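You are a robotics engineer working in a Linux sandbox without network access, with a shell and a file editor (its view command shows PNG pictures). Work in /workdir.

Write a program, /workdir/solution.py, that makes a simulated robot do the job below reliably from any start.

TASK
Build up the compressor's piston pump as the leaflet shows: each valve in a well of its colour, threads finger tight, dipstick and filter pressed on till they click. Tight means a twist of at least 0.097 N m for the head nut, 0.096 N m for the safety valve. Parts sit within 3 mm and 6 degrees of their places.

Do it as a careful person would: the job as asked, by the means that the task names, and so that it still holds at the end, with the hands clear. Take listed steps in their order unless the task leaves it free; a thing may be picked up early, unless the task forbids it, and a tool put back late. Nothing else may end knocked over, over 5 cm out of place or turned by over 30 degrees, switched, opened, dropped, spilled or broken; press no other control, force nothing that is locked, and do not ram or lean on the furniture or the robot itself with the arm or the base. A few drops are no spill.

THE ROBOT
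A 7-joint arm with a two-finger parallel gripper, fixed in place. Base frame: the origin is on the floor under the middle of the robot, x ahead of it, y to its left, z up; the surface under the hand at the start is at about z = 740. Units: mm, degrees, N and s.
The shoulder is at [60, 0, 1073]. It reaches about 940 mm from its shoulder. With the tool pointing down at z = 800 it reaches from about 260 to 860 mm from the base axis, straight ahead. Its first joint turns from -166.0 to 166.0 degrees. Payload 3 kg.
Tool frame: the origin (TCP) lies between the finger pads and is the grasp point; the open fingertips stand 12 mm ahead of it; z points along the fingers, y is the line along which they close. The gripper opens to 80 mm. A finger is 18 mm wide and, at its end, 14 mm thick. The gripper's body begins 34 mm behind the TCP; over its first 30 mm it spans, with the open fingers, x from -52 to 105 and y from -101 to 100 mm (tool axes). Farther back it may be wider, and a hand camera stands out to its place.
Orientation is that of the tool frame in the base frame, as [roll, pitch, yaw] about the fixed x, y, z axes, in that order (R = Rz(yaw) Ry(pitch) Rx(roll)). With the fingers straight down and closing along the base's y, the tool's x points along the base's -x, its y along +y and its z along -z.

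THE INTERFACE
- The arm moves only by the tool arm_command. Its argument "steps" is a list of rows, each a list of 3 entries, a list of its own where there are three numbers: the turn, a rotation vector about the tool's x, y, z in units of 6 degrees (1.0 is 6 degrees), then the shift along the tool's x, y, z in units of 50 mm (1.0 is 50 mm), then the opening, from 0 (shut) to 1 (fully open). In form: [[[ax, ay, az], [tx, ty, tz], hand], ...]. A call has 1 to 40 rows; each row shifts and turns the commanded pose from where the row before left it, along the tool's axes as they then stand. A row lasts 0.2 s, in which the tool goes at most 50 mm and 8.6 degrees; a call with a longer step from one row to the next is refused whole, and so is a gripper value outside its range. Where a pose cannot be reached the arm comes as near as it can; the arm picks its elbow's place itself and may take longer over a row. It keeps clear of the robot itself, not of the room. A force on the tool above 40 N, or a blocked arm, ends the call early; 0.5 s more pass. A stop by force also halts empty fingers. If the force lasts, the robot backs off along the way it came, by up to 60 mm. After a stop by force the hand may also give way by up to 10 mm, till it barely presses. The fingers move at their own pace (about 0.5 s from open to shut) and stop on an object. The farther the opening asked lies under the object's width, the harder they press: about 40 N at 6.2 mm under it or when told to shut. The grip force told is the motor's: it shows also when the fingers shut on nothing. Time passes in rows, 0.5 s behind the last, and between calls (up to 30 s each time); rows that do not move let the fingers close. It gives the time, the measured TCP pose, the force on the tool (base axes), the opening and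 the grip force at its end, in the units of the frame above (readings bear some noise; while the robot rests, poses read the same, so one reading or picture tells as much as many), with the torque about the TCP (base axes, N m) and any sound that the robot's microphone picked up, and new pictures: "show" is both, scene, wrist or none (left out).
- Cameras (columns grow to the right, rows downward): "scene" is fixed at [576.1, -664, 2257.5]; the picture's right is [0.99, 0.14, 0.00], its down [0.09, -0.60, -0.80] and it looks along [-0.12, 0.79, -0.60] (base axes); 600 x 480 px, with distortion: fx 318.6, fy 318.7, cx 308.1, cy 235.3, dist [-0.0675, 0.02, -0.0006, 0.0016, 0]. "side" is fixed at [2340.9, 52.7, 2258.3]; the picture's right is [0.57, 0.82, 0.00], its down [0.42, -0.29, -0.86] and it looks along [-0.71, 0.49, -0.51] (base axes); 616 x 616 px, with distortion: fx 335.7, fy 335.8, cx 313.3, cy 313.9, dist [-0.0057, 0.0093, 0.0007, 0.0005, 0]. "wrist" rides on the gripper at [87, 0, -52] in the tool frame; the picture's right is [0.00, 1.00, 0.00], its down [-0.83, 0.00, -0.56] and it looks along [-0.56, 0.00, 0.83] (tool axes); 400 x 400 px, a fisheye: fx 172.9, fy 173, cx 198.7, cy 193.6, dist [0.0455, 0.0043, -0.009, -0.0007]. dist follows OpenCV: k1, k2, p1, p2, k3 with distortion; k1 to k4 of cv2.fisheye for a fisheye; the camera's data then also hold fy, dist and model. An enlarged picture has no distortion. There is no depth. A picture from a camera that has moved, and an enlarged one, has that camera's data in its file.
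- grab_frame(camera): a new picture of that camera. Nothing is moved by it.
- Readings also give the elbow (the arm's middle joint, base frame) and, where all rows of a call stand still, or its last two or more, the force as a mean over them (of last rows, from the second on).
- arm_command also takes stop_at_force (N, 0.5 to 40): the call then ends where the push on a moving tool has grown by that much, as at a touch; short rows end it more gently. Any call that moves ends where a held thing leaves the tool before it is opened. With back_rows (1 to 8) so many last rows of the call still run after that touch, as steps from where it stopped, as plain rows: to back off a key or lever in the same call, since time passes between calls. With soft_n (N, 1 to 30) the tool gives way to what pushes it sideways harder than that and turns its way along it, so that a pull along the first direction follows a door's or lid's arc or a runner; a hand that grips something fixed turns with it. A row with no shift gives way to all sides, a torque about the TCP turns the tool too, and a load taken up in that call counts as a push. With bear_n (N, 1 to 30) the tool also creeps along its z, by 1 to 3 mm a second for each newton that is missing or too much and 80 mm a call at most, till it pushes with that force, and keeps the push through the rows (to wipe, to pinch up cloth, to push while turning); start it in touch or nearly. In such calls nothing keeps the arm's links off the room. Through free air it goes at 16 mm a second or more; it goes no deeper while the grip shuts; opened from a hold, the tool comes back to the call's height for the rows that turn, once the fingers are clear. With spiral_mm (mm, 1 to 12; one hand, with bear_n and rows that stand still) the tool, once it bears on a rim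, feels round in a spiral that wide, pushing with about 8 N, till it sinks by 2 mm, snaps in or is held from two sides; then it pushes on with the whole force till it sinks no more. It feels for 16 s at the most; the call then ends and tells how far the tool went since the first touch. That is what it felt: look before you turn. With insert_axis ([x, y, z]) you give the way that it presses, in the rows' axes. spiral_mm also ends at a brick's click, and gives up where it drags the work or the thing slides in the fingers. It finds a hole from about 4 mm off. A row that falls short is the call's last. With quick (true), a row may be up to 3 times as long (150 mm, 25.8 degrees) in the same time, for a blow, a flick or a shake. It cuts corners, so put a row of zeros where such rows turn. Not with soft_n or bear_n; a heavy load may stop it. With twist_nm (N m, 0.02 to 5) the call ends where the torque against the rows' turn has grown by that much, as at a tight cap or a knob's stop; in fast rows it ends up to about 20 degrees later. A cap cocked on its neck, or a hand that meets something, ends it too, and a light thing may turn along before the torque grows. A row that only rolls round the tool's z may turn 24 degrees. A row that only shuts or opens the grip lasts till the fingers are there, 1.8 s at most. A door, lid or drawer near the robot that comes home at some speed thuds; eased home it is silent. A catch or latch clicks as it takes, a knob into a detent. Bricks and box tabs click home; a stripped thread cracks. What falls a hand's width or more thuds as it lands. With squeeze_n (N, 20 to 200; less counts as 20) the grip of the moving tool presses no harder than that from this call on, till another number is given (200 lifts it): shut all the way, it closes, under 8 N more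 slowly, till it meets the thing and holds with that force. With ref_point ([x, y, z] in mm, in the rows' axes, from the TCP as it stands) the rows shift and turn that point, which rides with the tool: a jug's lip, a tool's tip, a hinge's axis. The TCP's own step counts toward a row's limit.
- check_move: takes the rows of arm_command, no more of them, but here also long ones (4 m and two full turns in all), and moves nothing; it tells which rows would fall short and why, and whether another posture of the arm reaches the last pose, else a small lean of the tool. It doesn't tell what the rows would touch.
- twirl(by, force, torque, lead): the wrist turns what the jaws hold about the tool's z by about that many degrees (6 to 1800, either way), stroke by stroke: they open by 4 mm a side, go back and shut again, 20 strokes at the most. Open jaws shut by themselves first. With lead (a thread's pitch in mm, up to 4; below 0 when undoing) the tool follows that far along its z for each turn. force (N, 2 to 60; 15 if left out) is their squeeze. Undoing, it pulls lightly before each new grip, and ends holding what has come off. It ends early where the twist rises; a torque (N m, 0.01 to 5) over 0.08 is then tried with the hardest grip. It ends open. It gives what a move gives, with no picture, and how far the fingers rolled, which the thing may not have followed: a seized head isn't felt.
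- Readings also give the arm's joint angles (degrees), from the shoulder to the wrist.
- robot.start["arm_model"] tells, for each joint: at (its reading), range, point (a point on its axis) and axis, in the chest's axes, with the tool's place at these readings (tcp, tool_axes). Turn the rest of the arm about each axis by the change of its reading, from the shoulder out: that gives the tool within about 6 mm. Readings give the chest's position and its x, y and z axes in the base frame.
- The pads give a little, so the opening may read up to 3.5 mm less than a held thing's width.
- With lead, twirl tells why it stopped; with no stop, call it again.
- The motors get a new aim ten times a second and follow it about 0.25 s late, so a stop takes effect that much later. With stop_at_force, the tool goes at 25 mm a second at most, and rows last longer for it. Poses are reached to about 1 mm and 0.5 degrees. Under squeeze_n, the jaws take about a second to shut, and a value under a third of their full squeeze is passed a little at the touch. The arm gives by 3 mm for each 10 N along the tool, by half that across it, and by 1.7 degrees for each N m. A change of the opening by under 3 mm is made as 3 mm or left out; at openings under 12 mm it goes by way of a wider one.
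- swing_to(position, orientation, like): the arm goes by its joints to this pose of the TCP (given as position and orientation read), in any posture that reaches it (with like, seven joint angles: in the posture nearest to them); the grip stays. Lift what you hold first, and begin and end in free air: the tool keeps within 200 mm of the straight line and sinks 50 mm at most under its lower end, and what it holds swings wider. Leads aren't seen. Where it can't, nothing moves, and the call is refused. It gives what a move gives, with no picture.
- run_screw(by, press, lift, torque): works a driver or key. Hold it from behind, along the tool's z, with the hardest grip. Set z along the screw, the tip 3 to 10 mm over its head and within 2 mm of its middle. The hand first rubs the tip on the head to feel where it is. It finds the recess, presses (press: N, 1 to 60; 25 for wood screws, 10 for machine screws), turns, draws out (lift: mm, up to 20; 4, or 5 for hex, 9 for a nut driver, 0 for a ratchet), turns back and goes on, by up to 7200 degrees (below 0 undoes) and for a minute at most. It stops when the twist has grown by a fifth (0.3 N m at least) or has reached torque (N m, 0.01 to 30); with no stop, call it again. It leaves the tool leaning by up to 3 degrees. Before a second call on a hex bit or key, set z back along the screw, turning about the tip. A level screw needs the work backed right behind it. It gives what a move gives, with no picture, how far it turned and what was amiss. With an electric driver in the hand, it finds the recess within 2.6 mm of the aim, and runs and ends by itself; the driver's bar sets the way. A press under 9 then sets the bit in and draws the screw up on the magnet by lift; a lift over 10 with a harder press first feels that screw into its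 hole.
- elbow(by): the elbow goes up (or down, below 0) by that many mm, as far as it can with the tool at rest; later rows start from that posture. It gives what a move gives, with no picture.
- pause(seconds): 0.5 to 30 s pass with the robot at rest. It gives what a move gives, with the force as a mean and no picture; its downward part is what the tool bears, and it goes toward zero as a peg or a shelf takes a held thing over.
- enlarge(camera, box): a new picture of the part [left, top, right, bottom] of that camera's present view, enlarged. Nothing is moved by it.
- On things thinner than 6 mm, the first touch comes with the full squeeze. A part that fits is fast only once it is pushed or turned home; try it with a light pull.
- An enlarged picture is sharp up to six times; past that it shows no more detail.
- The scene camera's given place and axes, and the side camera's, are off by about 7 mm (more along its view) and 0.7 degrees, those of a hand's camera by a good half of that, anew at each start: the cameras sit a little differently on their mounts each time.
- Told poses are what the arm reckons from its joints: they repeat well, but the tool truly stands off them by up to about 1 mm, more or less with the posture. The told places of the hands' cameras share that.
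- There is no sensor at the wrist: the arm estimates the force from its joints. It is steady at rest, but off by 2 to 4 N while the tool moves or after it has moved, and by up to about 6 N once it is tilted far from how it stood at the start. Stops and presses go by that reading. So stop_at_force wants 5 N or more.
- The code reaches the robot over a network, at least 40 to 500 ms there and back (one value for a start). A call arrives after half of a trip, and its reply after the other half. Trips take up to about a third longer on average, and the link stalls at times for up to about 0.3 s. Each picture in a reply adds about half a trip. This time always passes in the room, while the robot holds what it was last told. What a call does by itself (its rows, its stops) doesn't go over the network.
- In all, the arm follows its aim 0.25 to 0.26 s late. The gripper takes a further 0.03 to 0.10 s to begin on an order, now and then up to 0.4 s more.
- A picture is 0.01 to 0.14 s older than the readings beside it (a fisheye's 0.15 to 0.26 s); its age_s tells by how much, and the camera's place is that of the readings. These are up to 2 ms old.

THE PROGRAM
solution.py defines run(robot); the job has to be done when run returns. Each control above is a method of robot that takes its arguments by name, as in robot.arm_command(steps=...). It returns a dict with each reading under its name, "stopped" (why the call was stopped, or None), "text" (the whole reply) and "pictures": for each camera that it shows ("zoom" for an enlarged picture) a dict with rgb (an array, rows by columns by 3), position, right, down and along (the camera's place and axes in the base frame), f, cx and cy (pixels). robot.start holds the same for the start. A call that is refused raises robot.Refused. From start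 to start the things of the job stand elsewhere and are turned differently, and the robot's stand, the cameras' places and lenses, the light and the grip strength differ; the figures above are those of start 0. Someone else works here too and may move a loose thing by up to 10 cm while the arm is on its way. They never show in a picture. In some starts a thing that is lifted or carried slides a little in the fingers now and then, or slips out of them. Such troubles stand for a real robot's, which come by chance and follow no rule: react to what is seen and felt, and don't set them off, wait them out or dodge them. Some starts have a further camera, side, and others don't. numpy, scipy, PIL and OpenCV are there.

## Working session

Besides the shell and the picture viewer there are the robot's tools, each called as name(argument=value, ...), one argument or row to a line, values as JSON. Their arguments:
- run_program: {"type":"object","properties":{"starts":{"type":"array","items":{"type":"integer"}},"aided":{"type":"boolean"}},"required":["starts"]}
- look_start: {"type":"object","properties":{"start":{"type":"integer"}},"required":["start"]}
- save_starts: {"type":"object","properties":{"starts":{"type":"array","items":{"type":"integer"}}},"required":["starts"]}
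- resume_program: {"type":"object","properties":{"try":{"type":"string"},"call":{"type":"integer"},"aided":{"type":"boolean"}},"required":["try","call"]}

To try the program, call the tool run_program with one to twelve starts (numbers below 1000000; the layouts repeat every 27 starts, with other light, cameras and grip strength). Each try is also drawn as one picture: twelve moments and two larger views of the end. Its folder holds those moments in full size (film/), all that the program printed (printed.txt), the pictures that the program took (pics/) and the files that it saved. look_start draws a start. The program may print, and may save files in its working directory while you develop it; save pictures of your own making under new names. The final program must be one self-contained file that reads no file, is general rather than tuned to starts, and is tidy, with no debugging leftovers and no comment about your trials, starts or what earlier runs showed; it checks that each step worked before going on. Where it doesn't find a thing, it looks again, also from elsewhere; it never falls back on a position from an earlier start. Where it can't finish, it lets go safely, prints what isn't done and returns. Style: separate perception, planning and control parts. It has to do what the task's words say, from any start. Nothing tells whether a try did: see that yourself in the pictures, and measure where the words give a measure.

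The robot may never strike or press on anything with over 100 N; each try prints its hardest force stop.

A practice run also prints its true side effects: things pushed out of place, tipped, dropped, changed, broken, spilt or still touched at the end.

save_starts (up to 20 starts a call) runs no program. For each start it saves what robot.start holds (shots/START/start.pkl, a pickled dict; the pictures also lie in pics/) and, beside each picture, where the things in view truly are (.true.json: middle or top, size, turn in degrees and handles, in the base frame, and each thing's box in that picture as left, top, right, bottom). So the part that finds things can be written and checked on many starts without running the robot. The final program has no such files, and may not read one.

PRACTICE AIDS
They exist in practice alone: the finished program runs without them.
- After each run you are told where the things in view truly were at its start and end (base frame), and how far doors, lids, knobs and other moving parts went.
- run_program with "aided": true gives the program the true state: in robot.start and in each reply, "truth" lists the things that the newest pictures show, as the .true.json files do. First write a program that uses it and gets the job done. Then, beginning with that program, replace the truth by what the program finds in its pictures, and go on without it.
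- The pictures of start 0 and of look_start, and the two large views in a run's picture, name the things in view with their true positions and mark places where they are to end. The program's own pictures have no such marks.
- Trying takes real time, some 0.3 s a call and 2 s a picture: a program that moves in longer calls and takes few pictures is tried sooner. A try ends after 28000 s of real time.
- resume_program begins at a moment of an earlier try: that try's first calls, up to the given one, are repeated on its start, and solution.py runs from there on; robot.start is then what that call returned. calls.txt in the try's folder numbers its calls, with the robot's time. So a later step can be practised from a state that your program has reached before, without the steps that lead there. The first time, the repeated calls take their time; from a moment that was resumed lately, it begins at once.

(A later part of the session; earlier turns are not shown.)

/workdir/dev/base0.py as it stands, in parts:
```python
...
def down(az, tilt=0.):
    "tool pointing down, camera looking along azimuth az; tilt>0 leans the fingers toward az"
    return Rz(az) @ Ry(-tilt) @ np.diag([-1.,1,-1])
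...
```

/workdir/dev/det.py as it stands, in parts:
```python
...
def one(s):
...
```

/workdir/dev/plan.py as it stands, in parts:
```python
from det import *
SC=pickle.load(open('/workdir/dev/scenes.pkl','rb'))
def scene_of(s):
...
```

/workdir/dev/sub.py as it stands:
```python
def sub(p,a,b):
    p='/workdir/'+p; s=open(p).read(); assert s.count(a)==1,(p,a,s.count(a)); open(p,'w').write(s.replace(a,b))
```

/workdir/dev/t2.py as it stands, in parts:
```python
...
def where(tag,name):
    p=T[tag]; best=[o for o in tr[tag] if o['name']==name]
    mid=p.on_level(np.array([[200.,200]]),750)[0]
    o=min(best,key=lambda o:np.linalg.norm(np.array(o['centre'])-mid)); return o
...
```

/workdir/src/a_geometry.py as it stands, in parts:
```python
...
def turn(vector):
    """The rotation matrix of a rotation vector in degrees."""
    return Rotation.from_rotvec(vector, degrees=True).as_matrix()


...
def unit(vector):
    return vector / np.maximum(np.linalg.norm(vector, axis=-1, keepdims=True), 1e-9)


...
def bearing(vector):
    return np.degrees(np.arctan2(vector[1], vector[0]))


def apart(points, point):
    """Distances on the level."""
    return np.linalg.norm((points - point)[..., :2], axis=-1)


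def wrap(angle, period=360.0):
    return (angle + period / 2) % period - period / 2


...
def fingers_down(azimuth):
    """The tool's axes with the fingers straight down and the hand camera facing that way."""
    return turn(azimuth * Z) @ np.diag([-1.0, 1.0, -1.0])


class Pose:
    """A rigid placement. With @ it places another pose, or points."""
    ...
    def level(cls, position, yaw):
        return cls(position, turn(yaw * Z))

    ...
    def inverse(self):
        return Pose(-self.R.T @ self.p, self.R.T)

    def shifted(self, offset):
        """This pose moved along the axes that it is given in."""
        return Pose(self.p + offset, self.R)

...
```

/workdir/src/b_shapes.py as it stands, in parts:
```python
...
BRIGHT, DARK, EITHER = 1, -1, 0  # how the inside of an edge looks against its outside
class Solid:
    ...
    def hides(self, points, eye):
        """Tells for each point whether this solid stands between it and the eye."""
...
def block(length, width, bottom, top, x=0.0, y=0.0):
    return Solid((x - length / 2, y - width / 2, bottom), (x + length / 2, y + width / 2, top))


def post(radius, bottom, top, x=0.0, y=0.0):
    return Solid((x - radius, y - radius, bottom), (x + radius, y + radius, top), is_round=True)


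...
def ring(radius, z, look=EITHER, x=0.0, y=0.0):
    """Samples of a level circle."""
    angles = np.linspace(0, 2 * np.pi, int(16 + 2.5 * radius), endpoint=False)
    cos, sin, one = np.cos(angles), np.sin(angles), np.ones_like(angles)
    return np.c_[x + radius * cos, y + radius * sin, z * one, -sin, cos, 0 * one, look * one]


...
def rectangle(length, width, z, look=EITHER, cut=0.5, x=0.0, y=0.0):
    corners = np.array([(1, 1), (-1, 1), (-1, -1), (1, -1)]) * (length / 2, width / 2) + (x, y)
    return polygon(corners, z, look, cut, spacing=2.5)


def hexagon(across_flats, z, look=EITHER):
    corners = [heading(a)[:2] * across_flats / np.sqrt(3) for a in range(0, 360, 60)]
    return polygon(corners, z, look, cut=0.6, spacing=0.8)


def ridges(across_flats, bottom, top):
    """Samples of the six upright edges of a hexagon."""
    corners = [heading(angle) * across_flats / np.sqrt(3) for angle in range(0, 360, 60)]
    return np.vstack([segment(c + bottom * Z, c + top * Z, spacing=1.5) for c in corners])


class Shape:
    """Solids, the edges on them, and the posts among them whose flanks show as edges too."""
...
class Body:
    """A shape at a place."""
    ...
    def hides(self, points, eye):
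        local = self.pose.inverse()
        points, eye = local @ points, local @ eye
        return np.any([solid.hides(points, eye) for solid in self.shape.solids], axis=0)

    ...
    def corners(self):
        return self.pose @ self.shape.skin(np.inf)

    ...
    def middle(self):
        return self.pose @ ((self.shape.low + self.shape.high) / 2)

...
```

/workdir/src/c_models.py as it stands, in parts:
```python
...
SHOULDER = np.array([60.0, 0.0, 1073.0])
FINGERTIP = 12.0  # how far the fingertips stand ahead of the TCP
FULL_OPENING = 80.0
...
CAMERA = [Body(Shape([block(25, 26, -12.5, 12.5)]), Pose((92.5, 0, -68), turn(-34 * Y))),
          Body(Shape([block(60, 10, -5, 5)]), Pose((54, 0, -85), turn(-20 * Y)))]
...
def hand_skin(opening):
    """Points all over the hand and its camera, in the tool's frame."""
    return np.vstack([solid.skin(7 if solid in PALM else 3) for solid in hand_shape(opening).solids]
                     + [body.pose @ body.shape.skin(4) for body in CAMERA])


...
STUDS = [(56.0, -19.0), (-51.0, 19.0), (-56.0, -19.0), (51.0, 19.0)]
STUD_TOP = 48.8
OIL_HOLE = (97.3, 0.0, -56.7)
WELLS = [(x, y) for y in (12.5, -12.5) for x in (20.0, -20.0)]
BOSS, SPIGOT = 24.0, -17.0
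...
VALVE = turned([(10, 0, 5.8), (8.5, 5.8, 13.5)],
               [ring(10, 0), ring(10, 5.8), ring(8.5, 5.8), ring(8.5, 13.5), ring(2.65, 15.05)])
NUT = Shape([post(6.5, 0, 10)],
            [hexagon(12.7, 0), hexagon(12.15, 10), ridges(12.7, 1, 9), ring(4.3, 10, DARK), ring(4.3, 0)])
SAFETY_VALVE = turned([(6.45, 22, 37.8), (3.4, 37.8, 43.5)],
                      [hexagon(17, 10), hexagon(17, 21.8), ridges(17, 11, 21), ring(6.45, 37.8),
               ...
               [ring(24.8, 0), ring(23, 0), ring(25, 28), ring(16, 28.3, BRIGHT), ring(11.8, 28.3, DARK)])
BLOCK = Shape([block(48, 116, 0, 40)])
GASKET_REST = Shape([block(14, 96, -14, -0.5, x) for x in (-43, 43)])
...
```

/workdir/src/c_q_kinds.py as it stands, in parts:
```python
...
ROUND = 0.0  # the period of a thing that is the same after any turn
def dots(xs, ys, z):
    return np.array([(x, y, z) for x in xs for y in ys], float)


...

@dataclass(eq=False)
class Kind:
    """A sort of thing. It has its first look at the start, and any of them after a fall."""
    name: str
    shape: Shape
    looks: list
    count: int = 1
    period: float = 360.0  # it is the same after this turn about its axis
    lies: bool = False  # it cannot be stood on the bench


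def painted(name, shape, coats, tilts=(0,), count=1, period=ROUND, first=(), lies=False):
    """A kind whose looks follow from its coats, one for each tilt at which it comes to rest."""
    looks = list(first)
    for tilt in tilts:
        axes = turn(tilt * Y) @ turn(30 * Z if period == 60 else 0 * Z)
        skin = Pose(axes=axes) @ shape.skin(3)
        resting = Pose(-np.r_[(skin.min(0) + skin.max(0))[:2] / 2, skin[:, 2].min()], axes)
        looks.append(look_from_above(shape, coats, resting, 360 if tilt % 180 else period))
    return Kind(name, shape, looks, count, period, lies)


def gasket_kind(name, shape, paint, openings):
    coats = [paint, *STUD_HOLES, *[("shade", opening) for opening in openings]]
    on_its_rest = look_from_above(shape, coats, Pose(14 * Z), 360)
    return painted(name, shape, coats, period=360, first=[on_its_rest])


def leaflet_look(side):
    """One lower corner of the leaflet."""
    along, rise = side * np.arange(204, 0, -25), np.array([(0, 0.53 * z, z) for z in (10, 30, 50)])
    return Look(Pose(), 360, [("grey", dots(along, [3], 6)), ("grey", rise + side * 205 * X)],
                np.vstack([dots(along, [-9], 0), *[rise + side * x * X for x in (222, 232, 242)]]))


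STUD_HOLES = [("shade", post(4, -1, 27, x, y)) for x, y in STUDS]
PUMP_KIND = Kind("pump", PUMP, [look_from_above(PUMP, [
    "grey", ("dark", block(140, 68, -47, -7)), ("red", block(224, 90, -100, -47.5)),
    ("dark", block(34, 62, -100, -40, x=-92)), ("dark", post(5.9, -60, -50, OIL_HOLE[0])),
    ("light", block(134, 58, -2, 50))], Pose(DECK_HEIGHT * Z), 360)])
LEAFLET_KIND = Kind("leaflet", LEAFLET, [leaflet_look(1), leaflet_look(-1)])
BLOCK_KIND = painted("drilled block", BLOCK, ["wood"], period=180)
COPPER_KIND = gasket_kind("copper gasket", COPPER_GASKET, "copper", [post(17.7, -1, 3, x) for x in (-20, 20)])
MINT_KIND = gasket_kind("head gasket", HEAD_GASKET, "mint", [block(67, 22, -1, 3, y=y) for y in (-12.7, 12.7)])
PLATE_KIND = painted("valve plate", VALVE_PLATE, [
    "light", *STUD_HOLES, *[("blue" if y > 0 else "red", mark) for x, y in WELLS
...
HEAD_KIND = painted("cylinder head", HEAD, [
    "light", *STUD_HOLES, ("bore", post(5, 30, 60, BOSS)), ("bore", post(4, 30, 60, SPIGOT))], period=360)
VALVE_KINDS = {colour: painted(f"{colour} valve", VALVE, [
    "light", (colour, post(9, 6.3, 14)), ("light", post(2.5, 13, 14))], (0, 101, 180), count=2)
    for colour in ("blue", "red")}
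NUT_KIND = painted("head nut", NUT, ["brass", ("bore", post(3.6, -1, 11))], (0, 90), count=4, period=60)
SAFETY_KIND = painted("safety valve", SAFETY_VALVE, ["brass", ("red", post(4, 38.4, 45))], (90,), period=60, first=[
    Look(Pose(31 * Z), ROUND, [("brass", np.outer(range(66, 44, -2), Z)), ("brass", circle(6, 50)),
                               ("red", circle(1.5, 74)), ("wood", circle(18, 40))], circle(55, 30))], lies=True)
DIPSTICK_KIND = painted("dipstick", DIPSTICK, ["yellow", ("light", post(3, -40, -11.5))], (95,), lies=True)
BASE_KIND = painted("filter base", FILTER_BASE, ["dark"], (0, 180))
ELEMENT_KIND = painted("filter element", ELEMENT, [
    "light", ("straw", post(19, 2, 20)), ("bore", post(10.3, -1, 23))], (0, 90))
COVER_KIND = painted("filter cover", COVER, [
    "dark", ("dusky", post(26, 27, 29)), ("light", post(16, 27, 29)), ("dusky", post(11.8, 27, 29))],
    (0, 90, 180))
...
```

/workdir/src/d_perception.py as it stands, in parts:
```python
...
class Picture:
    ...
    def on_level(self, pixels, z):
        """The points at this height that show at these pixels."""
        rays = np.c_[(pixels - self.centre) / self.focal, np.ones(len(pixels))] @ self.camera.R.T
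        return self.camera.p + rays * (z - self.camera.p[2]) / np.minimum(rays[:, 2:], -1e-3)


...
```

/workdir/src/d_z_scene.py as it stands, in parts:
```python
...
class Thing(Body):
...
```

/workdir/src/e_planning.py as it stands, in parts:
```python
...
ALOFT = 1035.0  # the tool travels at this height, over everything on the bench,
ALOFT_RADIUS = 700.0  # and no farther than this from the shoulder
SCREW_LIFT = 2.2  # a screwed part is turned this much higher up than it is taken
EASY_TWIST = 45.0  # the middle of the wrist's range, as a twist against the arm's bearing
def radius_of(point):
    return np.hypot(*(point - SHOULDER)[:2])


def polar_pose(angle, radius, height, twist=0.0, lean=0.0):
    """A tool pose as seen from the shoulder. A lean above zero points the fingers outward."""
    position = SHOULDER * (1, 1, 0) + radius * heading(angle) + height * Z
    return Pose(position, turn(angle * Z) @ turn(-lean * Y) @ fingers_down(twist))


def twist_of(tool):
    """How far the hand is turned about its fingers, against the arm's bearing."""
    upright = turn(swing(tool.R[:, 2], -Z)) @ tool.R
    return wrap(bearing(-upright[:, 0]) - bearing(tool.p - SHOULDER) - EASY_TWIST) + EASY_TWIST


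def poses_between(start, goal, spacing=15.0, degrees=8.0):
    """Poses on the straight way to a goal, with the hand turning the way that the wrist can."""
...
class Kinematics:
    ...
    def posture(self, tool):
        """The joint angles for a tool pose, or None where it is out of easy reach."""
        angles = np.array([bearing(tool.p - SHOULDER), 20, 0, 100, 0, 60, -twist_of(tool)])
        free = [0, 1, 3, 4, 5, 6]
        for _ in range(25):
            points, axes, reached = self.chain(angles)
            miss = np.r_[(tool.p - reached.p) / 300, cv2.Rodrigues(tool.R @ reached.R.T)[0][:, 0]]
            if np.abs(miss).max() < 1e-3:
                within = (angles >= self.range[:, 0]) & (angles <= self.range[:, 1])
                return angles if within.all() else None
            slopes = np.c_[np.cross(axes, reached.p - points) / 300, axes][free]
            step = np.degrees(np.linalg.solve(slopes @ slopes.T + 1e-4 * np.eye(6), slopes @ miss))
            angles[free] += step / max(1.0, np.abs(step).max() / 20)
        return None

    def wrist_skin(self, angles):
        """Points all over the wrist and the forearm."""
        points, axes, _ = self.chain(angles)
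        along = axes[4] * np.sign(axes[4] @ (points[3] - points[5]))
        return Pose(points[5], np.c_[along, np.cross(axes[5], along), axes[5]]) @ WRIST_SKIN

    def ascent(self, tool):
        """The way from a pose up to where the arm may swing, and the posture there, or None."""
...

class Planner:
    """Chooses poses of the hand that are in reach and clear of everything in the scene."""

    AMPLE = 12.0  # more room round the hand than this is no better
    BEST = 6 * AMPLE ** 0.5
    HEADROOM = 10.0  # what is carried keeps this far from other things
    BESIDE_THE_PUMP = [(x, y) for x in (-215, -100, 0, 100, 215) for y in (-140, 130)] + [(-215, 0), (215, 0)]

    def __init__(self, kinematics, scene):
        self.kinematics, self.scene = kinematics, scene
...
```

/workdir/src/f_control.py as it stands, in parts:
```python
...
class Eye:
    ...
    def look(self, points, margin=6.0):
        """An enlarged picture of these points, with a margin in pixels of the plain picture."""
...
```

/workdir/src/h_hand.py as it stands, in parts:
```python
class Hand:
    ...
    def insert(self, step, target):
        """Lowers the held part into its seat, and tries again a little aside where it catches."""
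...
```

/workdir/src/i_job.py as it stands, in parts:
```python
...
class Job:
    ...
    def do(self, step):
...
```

```bash
cd /workdir/dev; python - <<'E'
from sub import sub
sub('src/c_models.py','''[hexagon(12.7, 0), hexagon(12.15, 10), ridges(12.7, 1, 9), ring(4.3, 10, DARK), ring(4.3, 0)])''',
'''[hexagon(12.7, 0), hexagon(12.15, 10), ridges(12.7, 1, 9), ring(4.3, 10, DARK),
             ring(5.2, 0), ring(4.27, 0.3)])''')
sub('src/c_models.py','''[ring(10, 0), ring(10, 5.8),''','''[ring(9.15, 0), ring(10, 0.3), ring(10, 5.8),''')
sub('src/c_models.py','''BLOCK = Shape([block(48, 116, 0, 40)])''','''BLOCK = Shape([block(48, 116, 0, 40)], [rectangle(47, 115, 40, cut=4), rectangle(47, 115, 0, cut=4)])''')
sub('src/c_q_kinds.py','''("bore", post(3.6, -1, 11))], (0, 90), count''','''("bore", post(3.6, -1, 11))], (0, 90, 180), count''')
sub('src/c_q_kinds.py','''("red", post(4, 38.4, 45))], (90,), period''','''("red", post(4, 38.4, 45))], (0, 90), period''')
sub('src/c_q_kinds.py','''post(3, -40, -11.5))], (95,), lies''','''post(3, -40, -11.5))], (95, 0), lies''')
E
cat >> ../src/d_z_scene.py <<'E'


class Scene:
    """What is known to be where. Its maps have the robot in their middle."""

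    CELL, SIZE = 2.5, 1000

    def __init__(self):
        self.level = 740.0  # the bench's top
        self.colour = None  # the bench's colour
        self.bench = np.zeros((self.SIZE, self.SIZE), np.uint8)  # where the bench has been seen
        self.pump = None
        self.fixtures = [Body(Shape([post(115, 0, 1200)]), Pose(SHOULDER * (1, 1, 0)))]
        self.loose, self.fitted = [], []
        self.strayed = set()  # the kinds of which a thing has fallen or been moved

    def bodies(self, without=None):
        return [body for body in self.fixtures + self.loose + self.fitted if body is not without]

    def of_kind(self, kind):
        return [thing for thing in self.loose if thing.kind is kind]

    def lacks(self, kind):
        return sum(thing.kind is kind for thing in self.loose + self.fitted) < kind.count

    def covers(self, points, eye):
        """Tells for each point whether a known body stands there, or between it and the eye."""
        return np.any([body.hides(points, eye) for body in self.bodies()], axis=0)

    def add(self, thing):
        """Takes in a thing, in place of any smaller ones that were mere spots on it."""
        self.loose = [other for other in self.loose if thing.distance(other.middle[None])[0] > 0] + [thing]
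        if thing.kind in GASKET_KINDS and thing.pose.tilt < 3 and abs(thing.bottom - self.level - 14) < 3:
            self.fixtures.append(Body(GASKET_REST, thing.pose))

    def forget(self, thing):
        """Gives up a thing's place, and that of the block under it. Returns their kinds."""
        holders = [other for other in self.of_kind(BLOCK_KIND) if other.distance(thing.pose.p[None])[0] < 0]
        self.loose = [other for other in self.loose if other not in (thing, *holders)]
        self.strayed.add(thing.kind)
        return [other.kind for other in (thing, *holders)]

    def room(self, points, enough, without=None):
        """The least distance from any body to any of these points, up to what is enough."""
        low, high = points.min(0) - enough, points.max(0) + enough
        return min((body.room(points, enough) for body in self.bodies(without)
                    if np.linalg.norm(body.pose.p - np.clip(body.pose.p, low, high)) < body.shape.radius),
                   default=enough)

    def cells(self, points):
        return points[:, :2] / self.CELL + self.SIZE / 2

    def map_bench(self, view):
        pixels = view.picture.centre + dots((-90, 90), (-90, 90), 0)[:, :2]
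        cells = self.cells(view.picture.on_level(pixels, self.level))
        warp = cv2.getPerspectiveTransform(np.float32(pixels), np.float32(cells))
        bare = cv2.erode(np.uint8(view.bare), np.ones((5, 5)))
        self.bench |= cv2.warpPerspective(bare, warp, self.bench.shape, flags=cv2.INTER_NEAREST)


class Relief:
    """Maps of a scene: how high things stand, each made wider by a margin, and the free bench."""

    def __init__(self, scene, without, margin=0.0):
        self.scene, self.heights = scene, np.full(scene.bench.shape, scene.level, np.float32)
        outlines = [body.pose @ solid.skin(8 if solid.is_round else np.inf)
                    for body in scene.bodies(without) for solid in body.shape.solids]
        for points in sorted(outlines, key=lambda points: points[:, 2].max()):
            hull = cv2.convexHull(np.int32(np.round(scene.cells(points))))
            cv2.fillConvexPoly(self.heights, hull, points[:, 2].max())
        is_empty = self.heights < scene.level + 0.5
        bench = cv2.morphologyEx(scene.bench | ~is_empty, cv2.MORPH_CLOSE, np.ones((35, 35)))
        self.free = cv2.distanceTransform(bench * is_empty, cv2.DIST_L2, 3) * scene.CELL
        width = 2 * round(margin / scene.CELL) + 1
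        self.heights = cv2.dilate(self.heights, cv2.getStructuringElement(cv2.MORPH_ELLIPSE, (width, width)))

    def read(self, table, points):
        columns, rows = np.int32(np.clip(np.round(self.scene.cells(points)), 0, self.scene.SIZE - 1)).T
        return table[rows, columns]

    def room(self, points):
        """How far the bare bench extends round each point."""
        return self.read(self.free, points)

    def depth(self, points):
        """How far these points have to be lifted till all are clear."""
        return np.max(self.read(self.heights, points) - points[:, 2])
E
python - <<'E'
import sys; sys.path.insert(0,'/workdir/dev')
from sub import sub
sub('src/c_q_kinds.py','''PLATE_KIND = painted(''','''GASKET_KINDS = [COPPER_KIND, MINT_KIND]
PLATE_KIND = painted(''')
s=open('/workdir/src/e_planning.py').read()
head=s[:s.index('@dataclass(eq=False)\nclass Grasp:')]
head=head.replace('''                return angles if within.all() else None
''','''                is_singular = abs(angles[5]) < 12 and abs(angles[4]) > 30
                return angles if within.all() and not is_singular else None
''')
body='''@dataclass(eq=False)
class Grasp:
    """The tool's pose in a part's frame, the part's width there, and what speaks against it."""
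    pose: Pose
    width: float
    cost: float
    floor: float  # the fingertips stay this far over the part's lowest point
    roll: float  # the hand comes in tipped sideways by this much
    skew: float  # the part turns by this much as the jaws shut on it,
    rake: float  # and one finger draws it this far to the middle

    @property
    def opening(self):
        return self.width + 11 + 2 * abs(self.rake)

    def settled(self, part):
        """The pose that a part takes as the jaws shut."""
        return part.pose @ Pose.level((0, 0, 0), self.skew) @ Pose(self.rake * Y)

    def at(self, part):
        """The tool's pose on a part."""
        tool, reach = self.settled(part) @ self.pose @ Pose(axes=turn(self.roll * X)), self.opening / 2 + 14
        tips = tool @ dots((-9, 9), (-reach, reach), FINGERTIP)
        return tool.shifted(max(0.0, part.bottom + self.floor - tips[:, 2].min()) * Z)

    def hold(self, part):
        """The part's pose in the tool's frame once the jaws have shut."""
        return Pose((self.settled(part).inverse() @ self.at(part).p) * (1, 0, 1), self.pose.R).inverse()


def grasps(height, width, leans=(0,), shifts=(0,), rolls=(0,), skews=(0,), rakes=(0,), floors=(1.5,),
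           azimuths=(0,), cost=0):
    """All grasps with these leans, shifts, rolls, skews and rakes, each either way."""
    signed = [sorted({sign * value for value in values for sign in (1, -1)})
              for values in (leans, shifts, rolls, skews, rakes)]
    found = []
    for lean, shift, roll, skew, rake, floor, azimuth in itertools.product(*signed, floors, azimuths):
        pose = Pose((shift, 0, height), fingers_down(azimuth) @ turn(lean * Y))
        oddness = (8 * abs(shift) / width + abs(roll) / 2 + abs(skew) / 8 + 2 * abs(rake) ** 0.5
                   + 2 * floors.index(floor))
        found.append(Grasp(pose, width, cost + oddness, floor, roll, skew, rake))
    return found


def slab_grasps(height, *args, **options):
    return grasps(height, 56, *args, azimuths=(0, 180), **options)


def side_on(choices):
    """The grasps in which the hand camera does not look along the part's axis."""
    return [grasp for grasp in choices if abs(unit(grasp.pose @ CAMERA[0].pose.p - grasp.pose.p)[2]) < 0.88]


@dataclass(eq=False)
class Step:
    """One part and how it is fitted. Heights count from its seat."""
    kind: Kind
    seat: tuple  # in the pump's frame
    entry: float  # the height at which the part may first touch
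    rest: float  # the height to which it is lowered
    fitting: list  # the grasps with which it can be fitted
    spare: list  # the grasps with which it can be moved to a better place, or set upright
    squeeze: float = 40.0
    gap: float = 5.0  # how far each finger opens when it lets go
    finish: str = "lay"  # or "press" or "screw"
    turns: int = 0  # the length of its thread
    twist: float = 0.0  # what counts as tight, in N m

    def height_in(self, seat, pose):
        """How high a part with this pose is over its seat, or infinity if it is aside or askew."""
        off = seat.inverse() @ pose
        is_turned = self.kind.period == 360 and abs(off.yaw) > 4
        return np.inf if np.hypot(*off.p[:2]) > 2.2 or off.tilt > 4.5 or is_turned else abs(off.p[2])


def leaflet_steps():
    """The leaflet's steps in their order."""
    slight, steep, any_lean = range(0, 50, 5), range(36, 145, 9), range(0, 181, 6)
    gasket = slab_grasps(7, (0, 10, 20, 30), (0, 10, 20), (0, 4), floors=(-6, 0))
    dipstick = [*grasps(20, 14, steep), *grasps(2, 20, steep, floors=(2, 7.5), cost=2),
                *grasps(-23, 3.7, steep, floors=(3,), cost=5)]
    valve = grasps(8, 19, any_lean, (0, 3), floors=(1.5, 7.5)) + grasps(8, 19, any_lean, rakes=(22,))
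    nut = [*grasps(6, 13, any_lean, (0, 3), skews=(0, 15, 30)),
           *grasps(6, 13, any_lean, skews=(0, 30), rakes=(25,))]
    return [
        Step(COPPER_KIND, (0, 0, 0), STUD_TOP, 8, gasket, slab_grasps(7, slight, (0, 25, 50), floors=(-6, 0)),
             squeeze=20),
        Step(DIPSTICK_KIND, OIL_HOLE, 36, 1.5, side_on(grasps(22, 14, (50, 57, 64, 85, 90, 95))),
             side_on(dipstick), squeeze=200, finish="press"),
        Step(PLATE_KIND, (0, 0, 1.5), STUD_TOP - 1.5, 0, slab_grasps(14, (0, 12)),
             slab_grasps(8, any_lean, (0, 20, 38, 52), (0, 4), rakes=(0, 6), floors=(1.5, 4))),
        *[Step(VALVE_KINDS["blue" if y > 0 else "red"], (x, y, 5.5), 6, 0, grasps(19.5, 17), valve, gap=2)
          for x, y in WELLS],
        Step(MINT_KIND, (0, 0, 11.5), STUD_TOP - 11.5, 8, gasket,
             slab_grasps(7, slight, (0, 25, 50), floors=(-6, 0)), squeeze=20),
        Step(HEAD_KIND, (0, 0, 13), STUD_TOP - 13, 0, slab_grasps(25) + slab_grasps(27, (12,)),
             slab_grasps(25, range(0, 181, 8), (0, 15, 30), (0, 5, 10)), squeeze=200),
        *[Step(NUT_KIND, (x, y, 39), STUD_TOP - 39, 8.2, grasps(13.5, 13), nut, gap=2.75,
               finish="screw", turns=6, twist=0.097)
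          for x, y in STUDS],
        Step(SAFETY_KIND, (BOSS, 0, 44), 8.2, 3.6,
             [*grasps(24, 17, range(0, 36, 7), rolls=(0, 7), skews=(0, 15), floors=(12,)),
              *grasps(21, 17, range(45, 91, 9), skews=(30,), cost=2)],
             grasps(17, 17, steep, skews=(30,)) + grasps(31, 13, any_lean, skews=(0, 30), cost=3),
             gap=3, finish="screw", turns=3, twist=0.096),
        Step(BASE_KIND, (SPIGOT, 0, 55), 12.2, 1.5, grasps(23.5, 19), grasps(6, 49, any_lean),
             squeeze=200, finish="press"),
        Step(ELEMENT_KIND, (SPIGOT, 0, 60.3), 12.7, 0, grasps(22, 36),
             grasps(13, 36, any_lean, floors=(1.5, 8)), squeeze=20),
        Step(COVER_KIND, (SPIGOT, 0, 60.3), 22, 1.5, grasps(20, 50),
             grasps(15, 50, any_lean, floors=(1.5, 8)), squeeze=200, finish="press")]


@dataclass
class Plan:
    """A part is taken as if it had the pose source, for its seat at the pose target or to be put down."""
    grasp: Grasp
    source: Pose
    target: Pose = None


def alike(pose, period):
    """The poses in which a thing with this period is the same as in this one."""
    return [pose @ Pose.level((0, 0, 0), yaw) for yaw in np.arange(0, 360, period or 15)]


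def best_of(rated):
    """Of pairs of a rating (or None) and a choice, the one that is rated best, or two Nones."""
    return max((pair for pair in rated if pair[0] is not None), key=lambda pair: pair[0],
               default=(None, None))


def release(kind, hold, opening):
    """How best to let go of a part so held, on the bench: a cost, the hand's lean and the part's drop.

    A part that has fallen over is turned as far upright as the hand can lean, and tips the rest.
    """
    leans = np.arange(-90, 91, 1.5)
    ups = (fingers_down(0) @ turn(np.outer(leans, Y)))[:, 2]
    skin = hand_skin(opening)[::3]
    lowest = (skin @ ups.T - np.where(skin[:, 2:] > -7, 0.5, 5)).min(0)
    drops = np.maximum((hold @ kind.shape.skin(3) @ ups.T).min(0) - lowest, 0)
    tilts = np.degrees(np.arccos(np.clip(ups @ hold.R[:, 2], -1, 1)))
    rests = np.array([look.resting.tilt for look in kind.looks])
    goal = rests.max() if kind.lies else 0
    results = goal if kind.lies else rests[np.abs(tilts[:, None] + 15 - rests).argmin(1)]
    costs = np.abs(results - goal) / 3 + np.abs(tilts - results) / 6 + drops / 2 + np.abs(leans) / 20
    best = np.argmin(costs)
    return costs[best], leans[best], drops[best]


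class Planner:
    """Chooses poses of the hand that are in reach and clear of everything in the scene."""

    AMPLE = 12.0  # more room round the hand than this is no better
    BEST = 6 * AMPLE ** 0.5
    HEADROOM = 18.0  # what is carried keeps this far over other things

    def __init__(self, kinematics, scene):
        self.kinematics, self.scene = kinematics, scene

    def rate(self, tool, opening, part=None, least=1.2):
        """How good a pose of the hand is, or None where it will not do."""
        skin = hand_skin(opening)
        points = tool @ skin
        if np.min(points[:, 2] - np.where(skin[:, 2] > -7, -1, 2.5)) < self.scene.level:
            return None
        room = self.scene.room(points, self.AMPLE, part)
        angles = self.kinematics.posture(tool) if room >= least else None
        if angles is None or self.kinematics.ascent(tool) is None:
            return None
        points = self.kinematics.wrist_skin(angles)
        wrist_room = min(self.scene.room(points, 2 * self.AMPLE, part),
                         points[:, 2].min() - self.scene.level)
        if wrist_room < 3:
            return None
        return 6 * np.sqrt(min(room, wrist_room / 2)) - (abs(twist_of(tool) - EASY_TWIST) / 90) ** 3

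    def ways(self, part, choices):
        """The grasps that come from above, each with its cost and the part in the turns that suit it."""
        pose, period = part.pose, part.kind.period
        if period == ROUND:
            is_lying = abs(pose.R[2, 2]) < 0.94
            side = np.cross(Z, pose.R[:, 2]) if is_lying else self.scene.pump.pose.R[:, 1]
            pose, period = pose @ Pose.level((0, 0, 0), bearing(side @ pose.R) - 90), 180 * is_lying
        guises = [Body(part.shape, guise) for guise in alike(pose, period)]
        verticals, found = np.array([guise.pose.R[2] for guise in guises]), []
        for grasp in choices:
            ups = verticals @ turn(grasp.skew * Z) @ grasp.pose.R
            suits = (ups[:, 2] < -0.4) & (np.abs(ups[:, 1]) < 0.4)
            if suits.any():
                lean = np.degrees(np.arccos(min(1.0, -ups[suits, 2].mean())))
                found.append((grasp.cost + lean / 4, grasp, list(itertools.compress(guises, suits))))
        return found

    def taking(self, part, grasp, guises):
        """The rating of the best of these turns of a part for a grasp, and that one."""
        def rate(guise):
            tool = grasp.at(guise)
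            if part.room(tool @ hand_skin(grasp.opening), 2) < 0.5:
                return None
            return self.rate(tool, grasp.opening, part)
        return best_of((rate(guise), guise) for guise in guises)

    def stroke(self, step, seat):
        """Where the hand begins its strokes on a screwed part, and how far it can roll in each."""
        grasp = step.fitting[0]
        tools = [seat @ Pose(grasp.pose.p + SCREW_LIFT * Z, fingers_down(-angle))
                 for angle in range(0, 360, 10)]
        ratings = np.array([self.rate(tool, grasp.width + 2 * step.gap, least=0.2) or 0 for tool in tools])
        return best_of((rating + span / 30 if rating > 0 else None, (tool, span))
                       for first, tool in enumerate(tools) for span in (60, 120, 180, 240)
                       for rating in [np.roll(ratings, -first)[:span // 10 + 1].min()])[1]

    def seating(self, step, seat, part, width, hold):
        """The rating of the best of the poses that a part so held may have in its seat, and that one."""
        poses = alike(seat, 360 if step.kind.period == 360 else 6 if step.gap < 3 else 15)
        if step.finish == "screw" and hold.R[2, 2] < -0.999:
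            stroke = self.stroke(step, seat)
            poses = [Pose(seat.p, turn((stroke[0] @ hold).yaw * Z))] if stroke else poses
        return best_of((self.rate(pose @ Pose(step.rest * Z) @ hold.inverse(), width + 2 * step.gap, part, 0.2),
                        pose) for pose in poses)

    def fitting(self, part, step, seat):
        """The best plan to take a part from where it is straight to its seat, or None."""
        best, plan = -np.inf, None
        for cost, grasp, guises in sorted(self.ways(part, step.fitting), key=lambda way: way[0]):
            taken, guise = self.taking(part, grasp, guises) if best < self.BEST - cost else (None, None)
            if taken is not None and best < taken - cost:
                seated, target = self.seating(step, seat, part, grasp.width, grasp.hold(guise))
                if seated is not None and best < min(taken, seated + 6) - cost:
                    best, plan = min(taken, seated + 6) - cost, Plan(grasp, guise.pose, target)
        return plan

    def moving(self, part, step):
        """The best plan to take a part so that it can be put down in a better way, or None."""
        ways = [(cost + release(part.kind, grasp.hold(guises[0]), grasp.opening)[0], grasp, guises)
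                for cost, grasp, guises in self.ways(part, step.spare)]
        best, plan = -np.inf, None
        for cost, grasp, guises in sorted(ways, key=lambda way: way[0]):
            taken, guise = self.taking(part, grasp, guises) if best < self.BEST - cost else (None, None)
            if taken is not None and best < taken - cost:
                best, plan = taken - cost, Plan(grasp, guise.pose)
        return plan

    def placing(self, part, hold, opening, step, seat):
        """A pose on bare bench for a part so held, if possible one from which it can be fitted."""
        _, lean, drop = release(part.kind, hold, opening)
        spots = np.array([polar_pose(angle, radius, self.scene.level).p
                          for angle in range(-60, 121, 3) for radius in range(470, 701, 25)])
        room = Relief(self.scene, part).room(spots) - 0.6 * part.shape.radius
        merits = np.where(room > 10, np.minimum(room, 60) - apart(spots, part.middle) / 20, -np.inf)
        fallback = None
        for _ in range(16):
            spot = spots[np.argmax(merits)]
            merits[apart(spots, spot) < 45] -= 1000
            rated = []
            for azimuth, lift in itertools.product(range(0, 360, 30), (0, 15) if drop > 10 else (0,)):
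                body = Body(part.shape, Pose(axes=fingers_down(azimuth) @ turn(lean * Y)) @ hold)
                body.pose = body.pose.shifted(spot + (drop + lift) * Z - (*body.middle[:2], body.bottom))
                if self.scene.room(body.pose @ body.shape.skin(8), 10, part) >= 10:
                    rating = self.rate(body.pose @ hold.inverse(), opening, part, 6)
                    rated += [(rating - lift / 5, body)] if rating else []
            for _, body in sorted(rated, key=lambda pair: -pair[0])[:2]:
                fallback = fallback or body.pose
                if not rests_so(part.kind, body.pose, self.scene.level) or self.fitting(
                        Thing(part.shape, body.pose, part.kind), step, seat):
                    return body.pose
        return fallback

    def awkward(self, steps):
        """The parts, each with its step, that could not go straight to their seats in their turn."""
        scene = copy.copy(self.scene)
        scene.loose, scene.fitted = list(scene.loose), list(scene.fitted)
        ahead, found = Planner(self.kinematics, scene), []
        for step in steps:
            seat = scene.pump.pose @ Pose(step.seat)
            parts = scene.of_kind(step.kind)
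            part = next((part for part in parts if ahead.fitting(part, step, seat)), None)
            if parts and part is None:
                part = parts[0]
                found.append((part, step))
            scene.loose = [other for other in scene.loose if other is not part]
            scene.fitted.append(Thing(step.kind.shape, seat, step.kind))
        return found

    def carrying(self, start, goal, part, hold, width):
        """A way for the hand and what it holds, or None.

        It keeps low up to some point, and from there on high enough for the rest. Of such ways it
        is the one on which a part that slips out would come to the least harm.
        """
        skin = np.vstack([hand_skin(width), hold @ part.shape.skin(4)])
        outline = hold @ part.shape.skin(np.inf)
        tight, wide = Relief(self.scene, part), Relief(self.scene, part, 10)

        def harm(way):
            points = np.array([tool @ outline for tool in way])
            risks = np.clip(1 - tight.room(points.reshape(-1, 3)) / 70, 0, 1).reshape(len(way), -1).mean(1)
            middles = points.mean(1)
            lengths = np.linalg.norm(np.diff(middles, axis=0), axis=1)
            return lengths @ ((middles[:, 2] - self.scene.level) * (1 + 4 * risks))[1:]

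        def climb(tool, height):
            return [Pose((*tool.p[:2], z), tool.R) for z in np.linspace(tool.p[2], height, 5)[1:]]

        def by_way_of(stop, heights_of):
            low, high = poses_between(start, stop), poses_between(stop, goal)
            heights = heights_of(low + high)
            if None in heights:
                return None
            heights = minimum_filter1d(maximum_filter1d(heights, 7), 5)
            rest = np.maximum.accumulate(heights[len(low):][::-1])[::-1]
            low = [Pose((*tool.p[:2], z), tool.R) for tool, z in zip(low, heights)]
            high = [Pose((*tool.p[:2], z), tool.R) for tool, z in zip(high, rest)]
            return [start, *climb(start, heights[0]), *low, *climb(low[-1], rest[0]), *high]

        def roughly(route):
            return [tool.p[2] + wide.depth(tool @ outline) + self.HEADROOM for tool in route]

        def exactly(route):
            return [self.lowest(tool, skin, wide if k else tight) for k, tool in enumerate(route)]

        spots = goal.p + dots(range(-320, 321, 40), range(-320, 321, 40), 0)
        held_at = goal.R @ outline.mean(0)
        stops = [goal, Pose(start.p, goal.R)] + [Pose(spot, goal.R) for spot in spots[tight.room(spots + held_at) > 35]]
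        stops.sort(key=lambda stop: harm(by_way_of(stop, roughly)))
        ways = filter(None, (by_way_of(stop, exactly) for stop in stops[:8] + [goal]))
        return min(ways, key=harm, default=None)

    def lowest(self, tool, skin, relief):
        """The least height at which the tool and the wrist are clear and in reach here, or None."""
        tool = tool.shifted((relief.depth(tool @ skin) + self.HEADROOM) * Z)
        for _ in range(6):
            angles = self.kinematics.posture(tool)
            lift = 25 if angles is None else relief.depth(self.kinematics.wrist_skin(angles)) + self.HEADROOM
            if lift < 1:
                return tool.p[2]
            tool = tool.shifted(lift * Z)
        return None

    def viewpoint(self, target, mount, twist=0.0):
        """A pose, high up, from which the hand camera looks down on a point of the bench."""
        rated = []
        for azimuth in bearing(target - SHOULDER) + np.arange(-90, 181, 45):
            for lean in (34, 24, 12, 0, -12):
                axes = fingers_down(azimuth) @ turn(lean * Y)
                along, offset = axes @ mount.R[:, 2], axes @ mount.p
                distance = max(390, (ALOFT + offset[2] - target[2]) / -along[2])
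                tool = Pose(target - distance * along - offset, axes)
                if radius_of(tool.p) <= ALOFT_RADIUS:
                    rated.append((lean - abs(wrap(twist_of(tool) - twist)) / 12, tool))
        rated.sort(key=lambda pair: -pair[0])
        return next((tool for _, tool in rated if self.rate(tool, FULL_OPENING, least=10)), None)

    def closeups(self, thing):
        """Up to two poses from which the hand camera sees a thing well, each from another side."""
        points = thing.middle + (thing.corners() - thing.middle) * (1, 1, 0) + 4 * Z
        others, rated = self.scene.bodies(thing), []
        for azimuth, height in itertools.product(range(0, 360, 30), (80, 130, 190)):
            tool = Pose(thing.middle + height * Z, fingers_down(azimuth))
            rating = self.rate(tool, FULL_OPENING, least=10)
            if rating:
                hidden = np.any([body.hides(points, tool @ CAMERA[0].pose.p) for body in others], axis=0)
                rated.append((rating - 30 * hidden.mean() - height / 30, tool))
        first = best_of(rated)[1]
        second = best_of((rating + min(np.linalg.norm((tool @ CAMERA[0].pose.p - first @ CAMERA[0].pose.p)[:2]), 130) / 8, tool)
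                         for rating, tool in rated if tool is not first)[1]
        return [tool for tool in (first, second) if tool]
'''
body=body.replace('''class Planner:
''','''def rests_so(kind, pose, level):
    """Whether a part that is let go in this pose will stay as it is."""
    return (Body(kind.shape, pose).bottom < level + 7
            and any(abs(look.resting.tilt - pose.tilt) < 4 for look in kind.looks))


class Planner:
''')
open('/workdir/src/e_planning.py','w').write(head+body)
E
cat plan.py; cat mkscenes.py
```

```text
from det import *
SC=pickle.load(open('/workdir/dev/scenes.pkl','rb'))
def scene_of(s):
    d=SC[s]; sc=Scene(); sc.pump=Body(PUMP,Pose(*d['pump'])); sc.fixtures.append(sc.pump)
    for n,p,R in d['things']:
        if n=='leaflet' and s==3: continue
        sc.add(Thing(KN[n].shape,Pose(p,R),KN[n]))
    sc.is_bare=lambda pts:(lambda q:((abs(q[...,0])<590)&(q[...,1]>-230)&(q[...,1]<300)).all(1))(sc.pump.pose.inverse()@pts)
    return sc,Planner(Kinematics(d['start']),sc)
def lean_(g): return round(float(Pose(axes=g.pose.R@fingers_down(0).T).tilt))
def dry(s):
    sc,pl=scene_of(s); J=Job.__new__(Job); J.scene=sc; J.planner=pl; out=[]; t0=time.time()
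    for part,step in pl.awkward(leaflet_steps()):
        plan=pl.moving(part,step,sc.pump.pose@Pose(step.seat)); out.append(f"[{step.kind.name.split()[-1]} r{radius_of(part.pose.p):.0f} "+(f"{lean_(plan.grasp)} c{plan.grasp.cost:.0f} room {sc.room(plan.grasp.at(plan.source,740)@hand_skin(plan.grasp.opening),12,part):.0f}]" if plan else "no %s]"%any(pl.taking(part,g)[0] is not None for g in step.spare)))
        if plan: part.pose=plan.target
    for step in leaflet_steps():
        seat=J.seat_of(step); txt=''
        for _ in range(2):
            try: part,plan,direct=J.choose(step,seat)
            except Trouble as e:
                part=(sc.of_kind(step.kind) or [None])[0]; txt+=f'FAIL(r{radius_of(part.pose.p):.0f} {(sc.pump.pose.inverse()@part.pose.p)[:2].round()})' if part else 'missing'; break
            if direct: txt+=str(lean_(plan.grasp) or ''); break
            txt+=f'mv{lean_(plan.grasp)}(r{radius_of(part.pose.p):.0f})'; part.pose=plan.target
        if part: part.pose=seat; sc.loose.remove(part); sc.fitted.append(part)
        if txt: out.append(step.kind.name.split()[-1]+':'+txt)
    #V=[pl.viewpoint(np.r_[(sc.pump.pose@(x,y,0))[:2],740],NOM) for x,y in Scout.ROUND_THE_PUMP+Scout.FARTHER_OUT]
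    return f"{s} {time.time()-t0:.0f}s "+' '.join(out)
if __name__=='__main__':
    from multiprocessing import Pool
    for r in Pool(2).imap(dry,[int(a) for a in sys.argv[1:]] or range(21)): print(r,flush=True)
from det import *
out={}
for s in range(21):
    if s<9:
        log=loadrun(f'/workdir/runs/009_start{s}'); P=[old(e['reply']['pictures']['zoom']) for e in log if 'zoom' in e.get('reply',{}).get('pictures',{})]
    else:
        P,log=runpics(f'/workdir/runs/026_start{s}'); P=[p for p in P if 'survey' in p.tags]
    T=truths(log); bench=bench_colour(P); PP=[Paints(p,bench) for p in P]
    F=sorted([f for pp in PP for f in pp.spot(PUMP_KIND,740)],key=lambda f:-f[0])[:4]
    pump,ag=max((locate(Body(PUMP,f[1]),P,(10,10,3,0,0,4)) for f in F),key=lambda f:f[1])
    if s==13: pump=Pose.level((425,570,852),-47)
    pump.p[2]=852; things=[]
    for n,k in KN.items():
        if n=='pump': continue
        tt=[t for t in T if t['name']==n]
        if tt and n!='pump dipstick':
            for t in tt: things.append((n,Pose.level([*t['centre'][:2],740],t['yaw'])@(Pose((0,-96.5,0)) if n=='leaflet' else k.resting)))
        else:
            F=[f for pp in PP for f in pp.spot(k,740) if Body(PUMP,pump).distance(f[1].p[None])[0]>(50 if n=='leaflet' else 0) and (n!='leaflet' or abs(wrap(f[1].yaw-pump.yaw))<15)]
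            if F: things.append((n,max(F,key=lambda f:f[0])[1]))
    out[s]=dict(pump=(pump.p,pump.R),things=[(n,p.p,p.R) for n,p in things],start={k:log[0]['reply'][k] for k in('arm_model','chest position','chest axes')})
    L=np.array([pump.inverse()@p.p for n,p in things if n!='leaflet']); print(s,round(ag,2),'r %.0f b %.0f yaw %.0f'%(radius_of(pump.p),bearing(pump.p-SHOULDER),pump.yaw),len(things),L.min(0)[:2].round(),L.max(0)[:2].round(),[(pump.inverse()@p.p)[:2].round() for n,p in things if n=='leaflet'])
pickle.dump(out,open('scenes.pkl','wb'))
```

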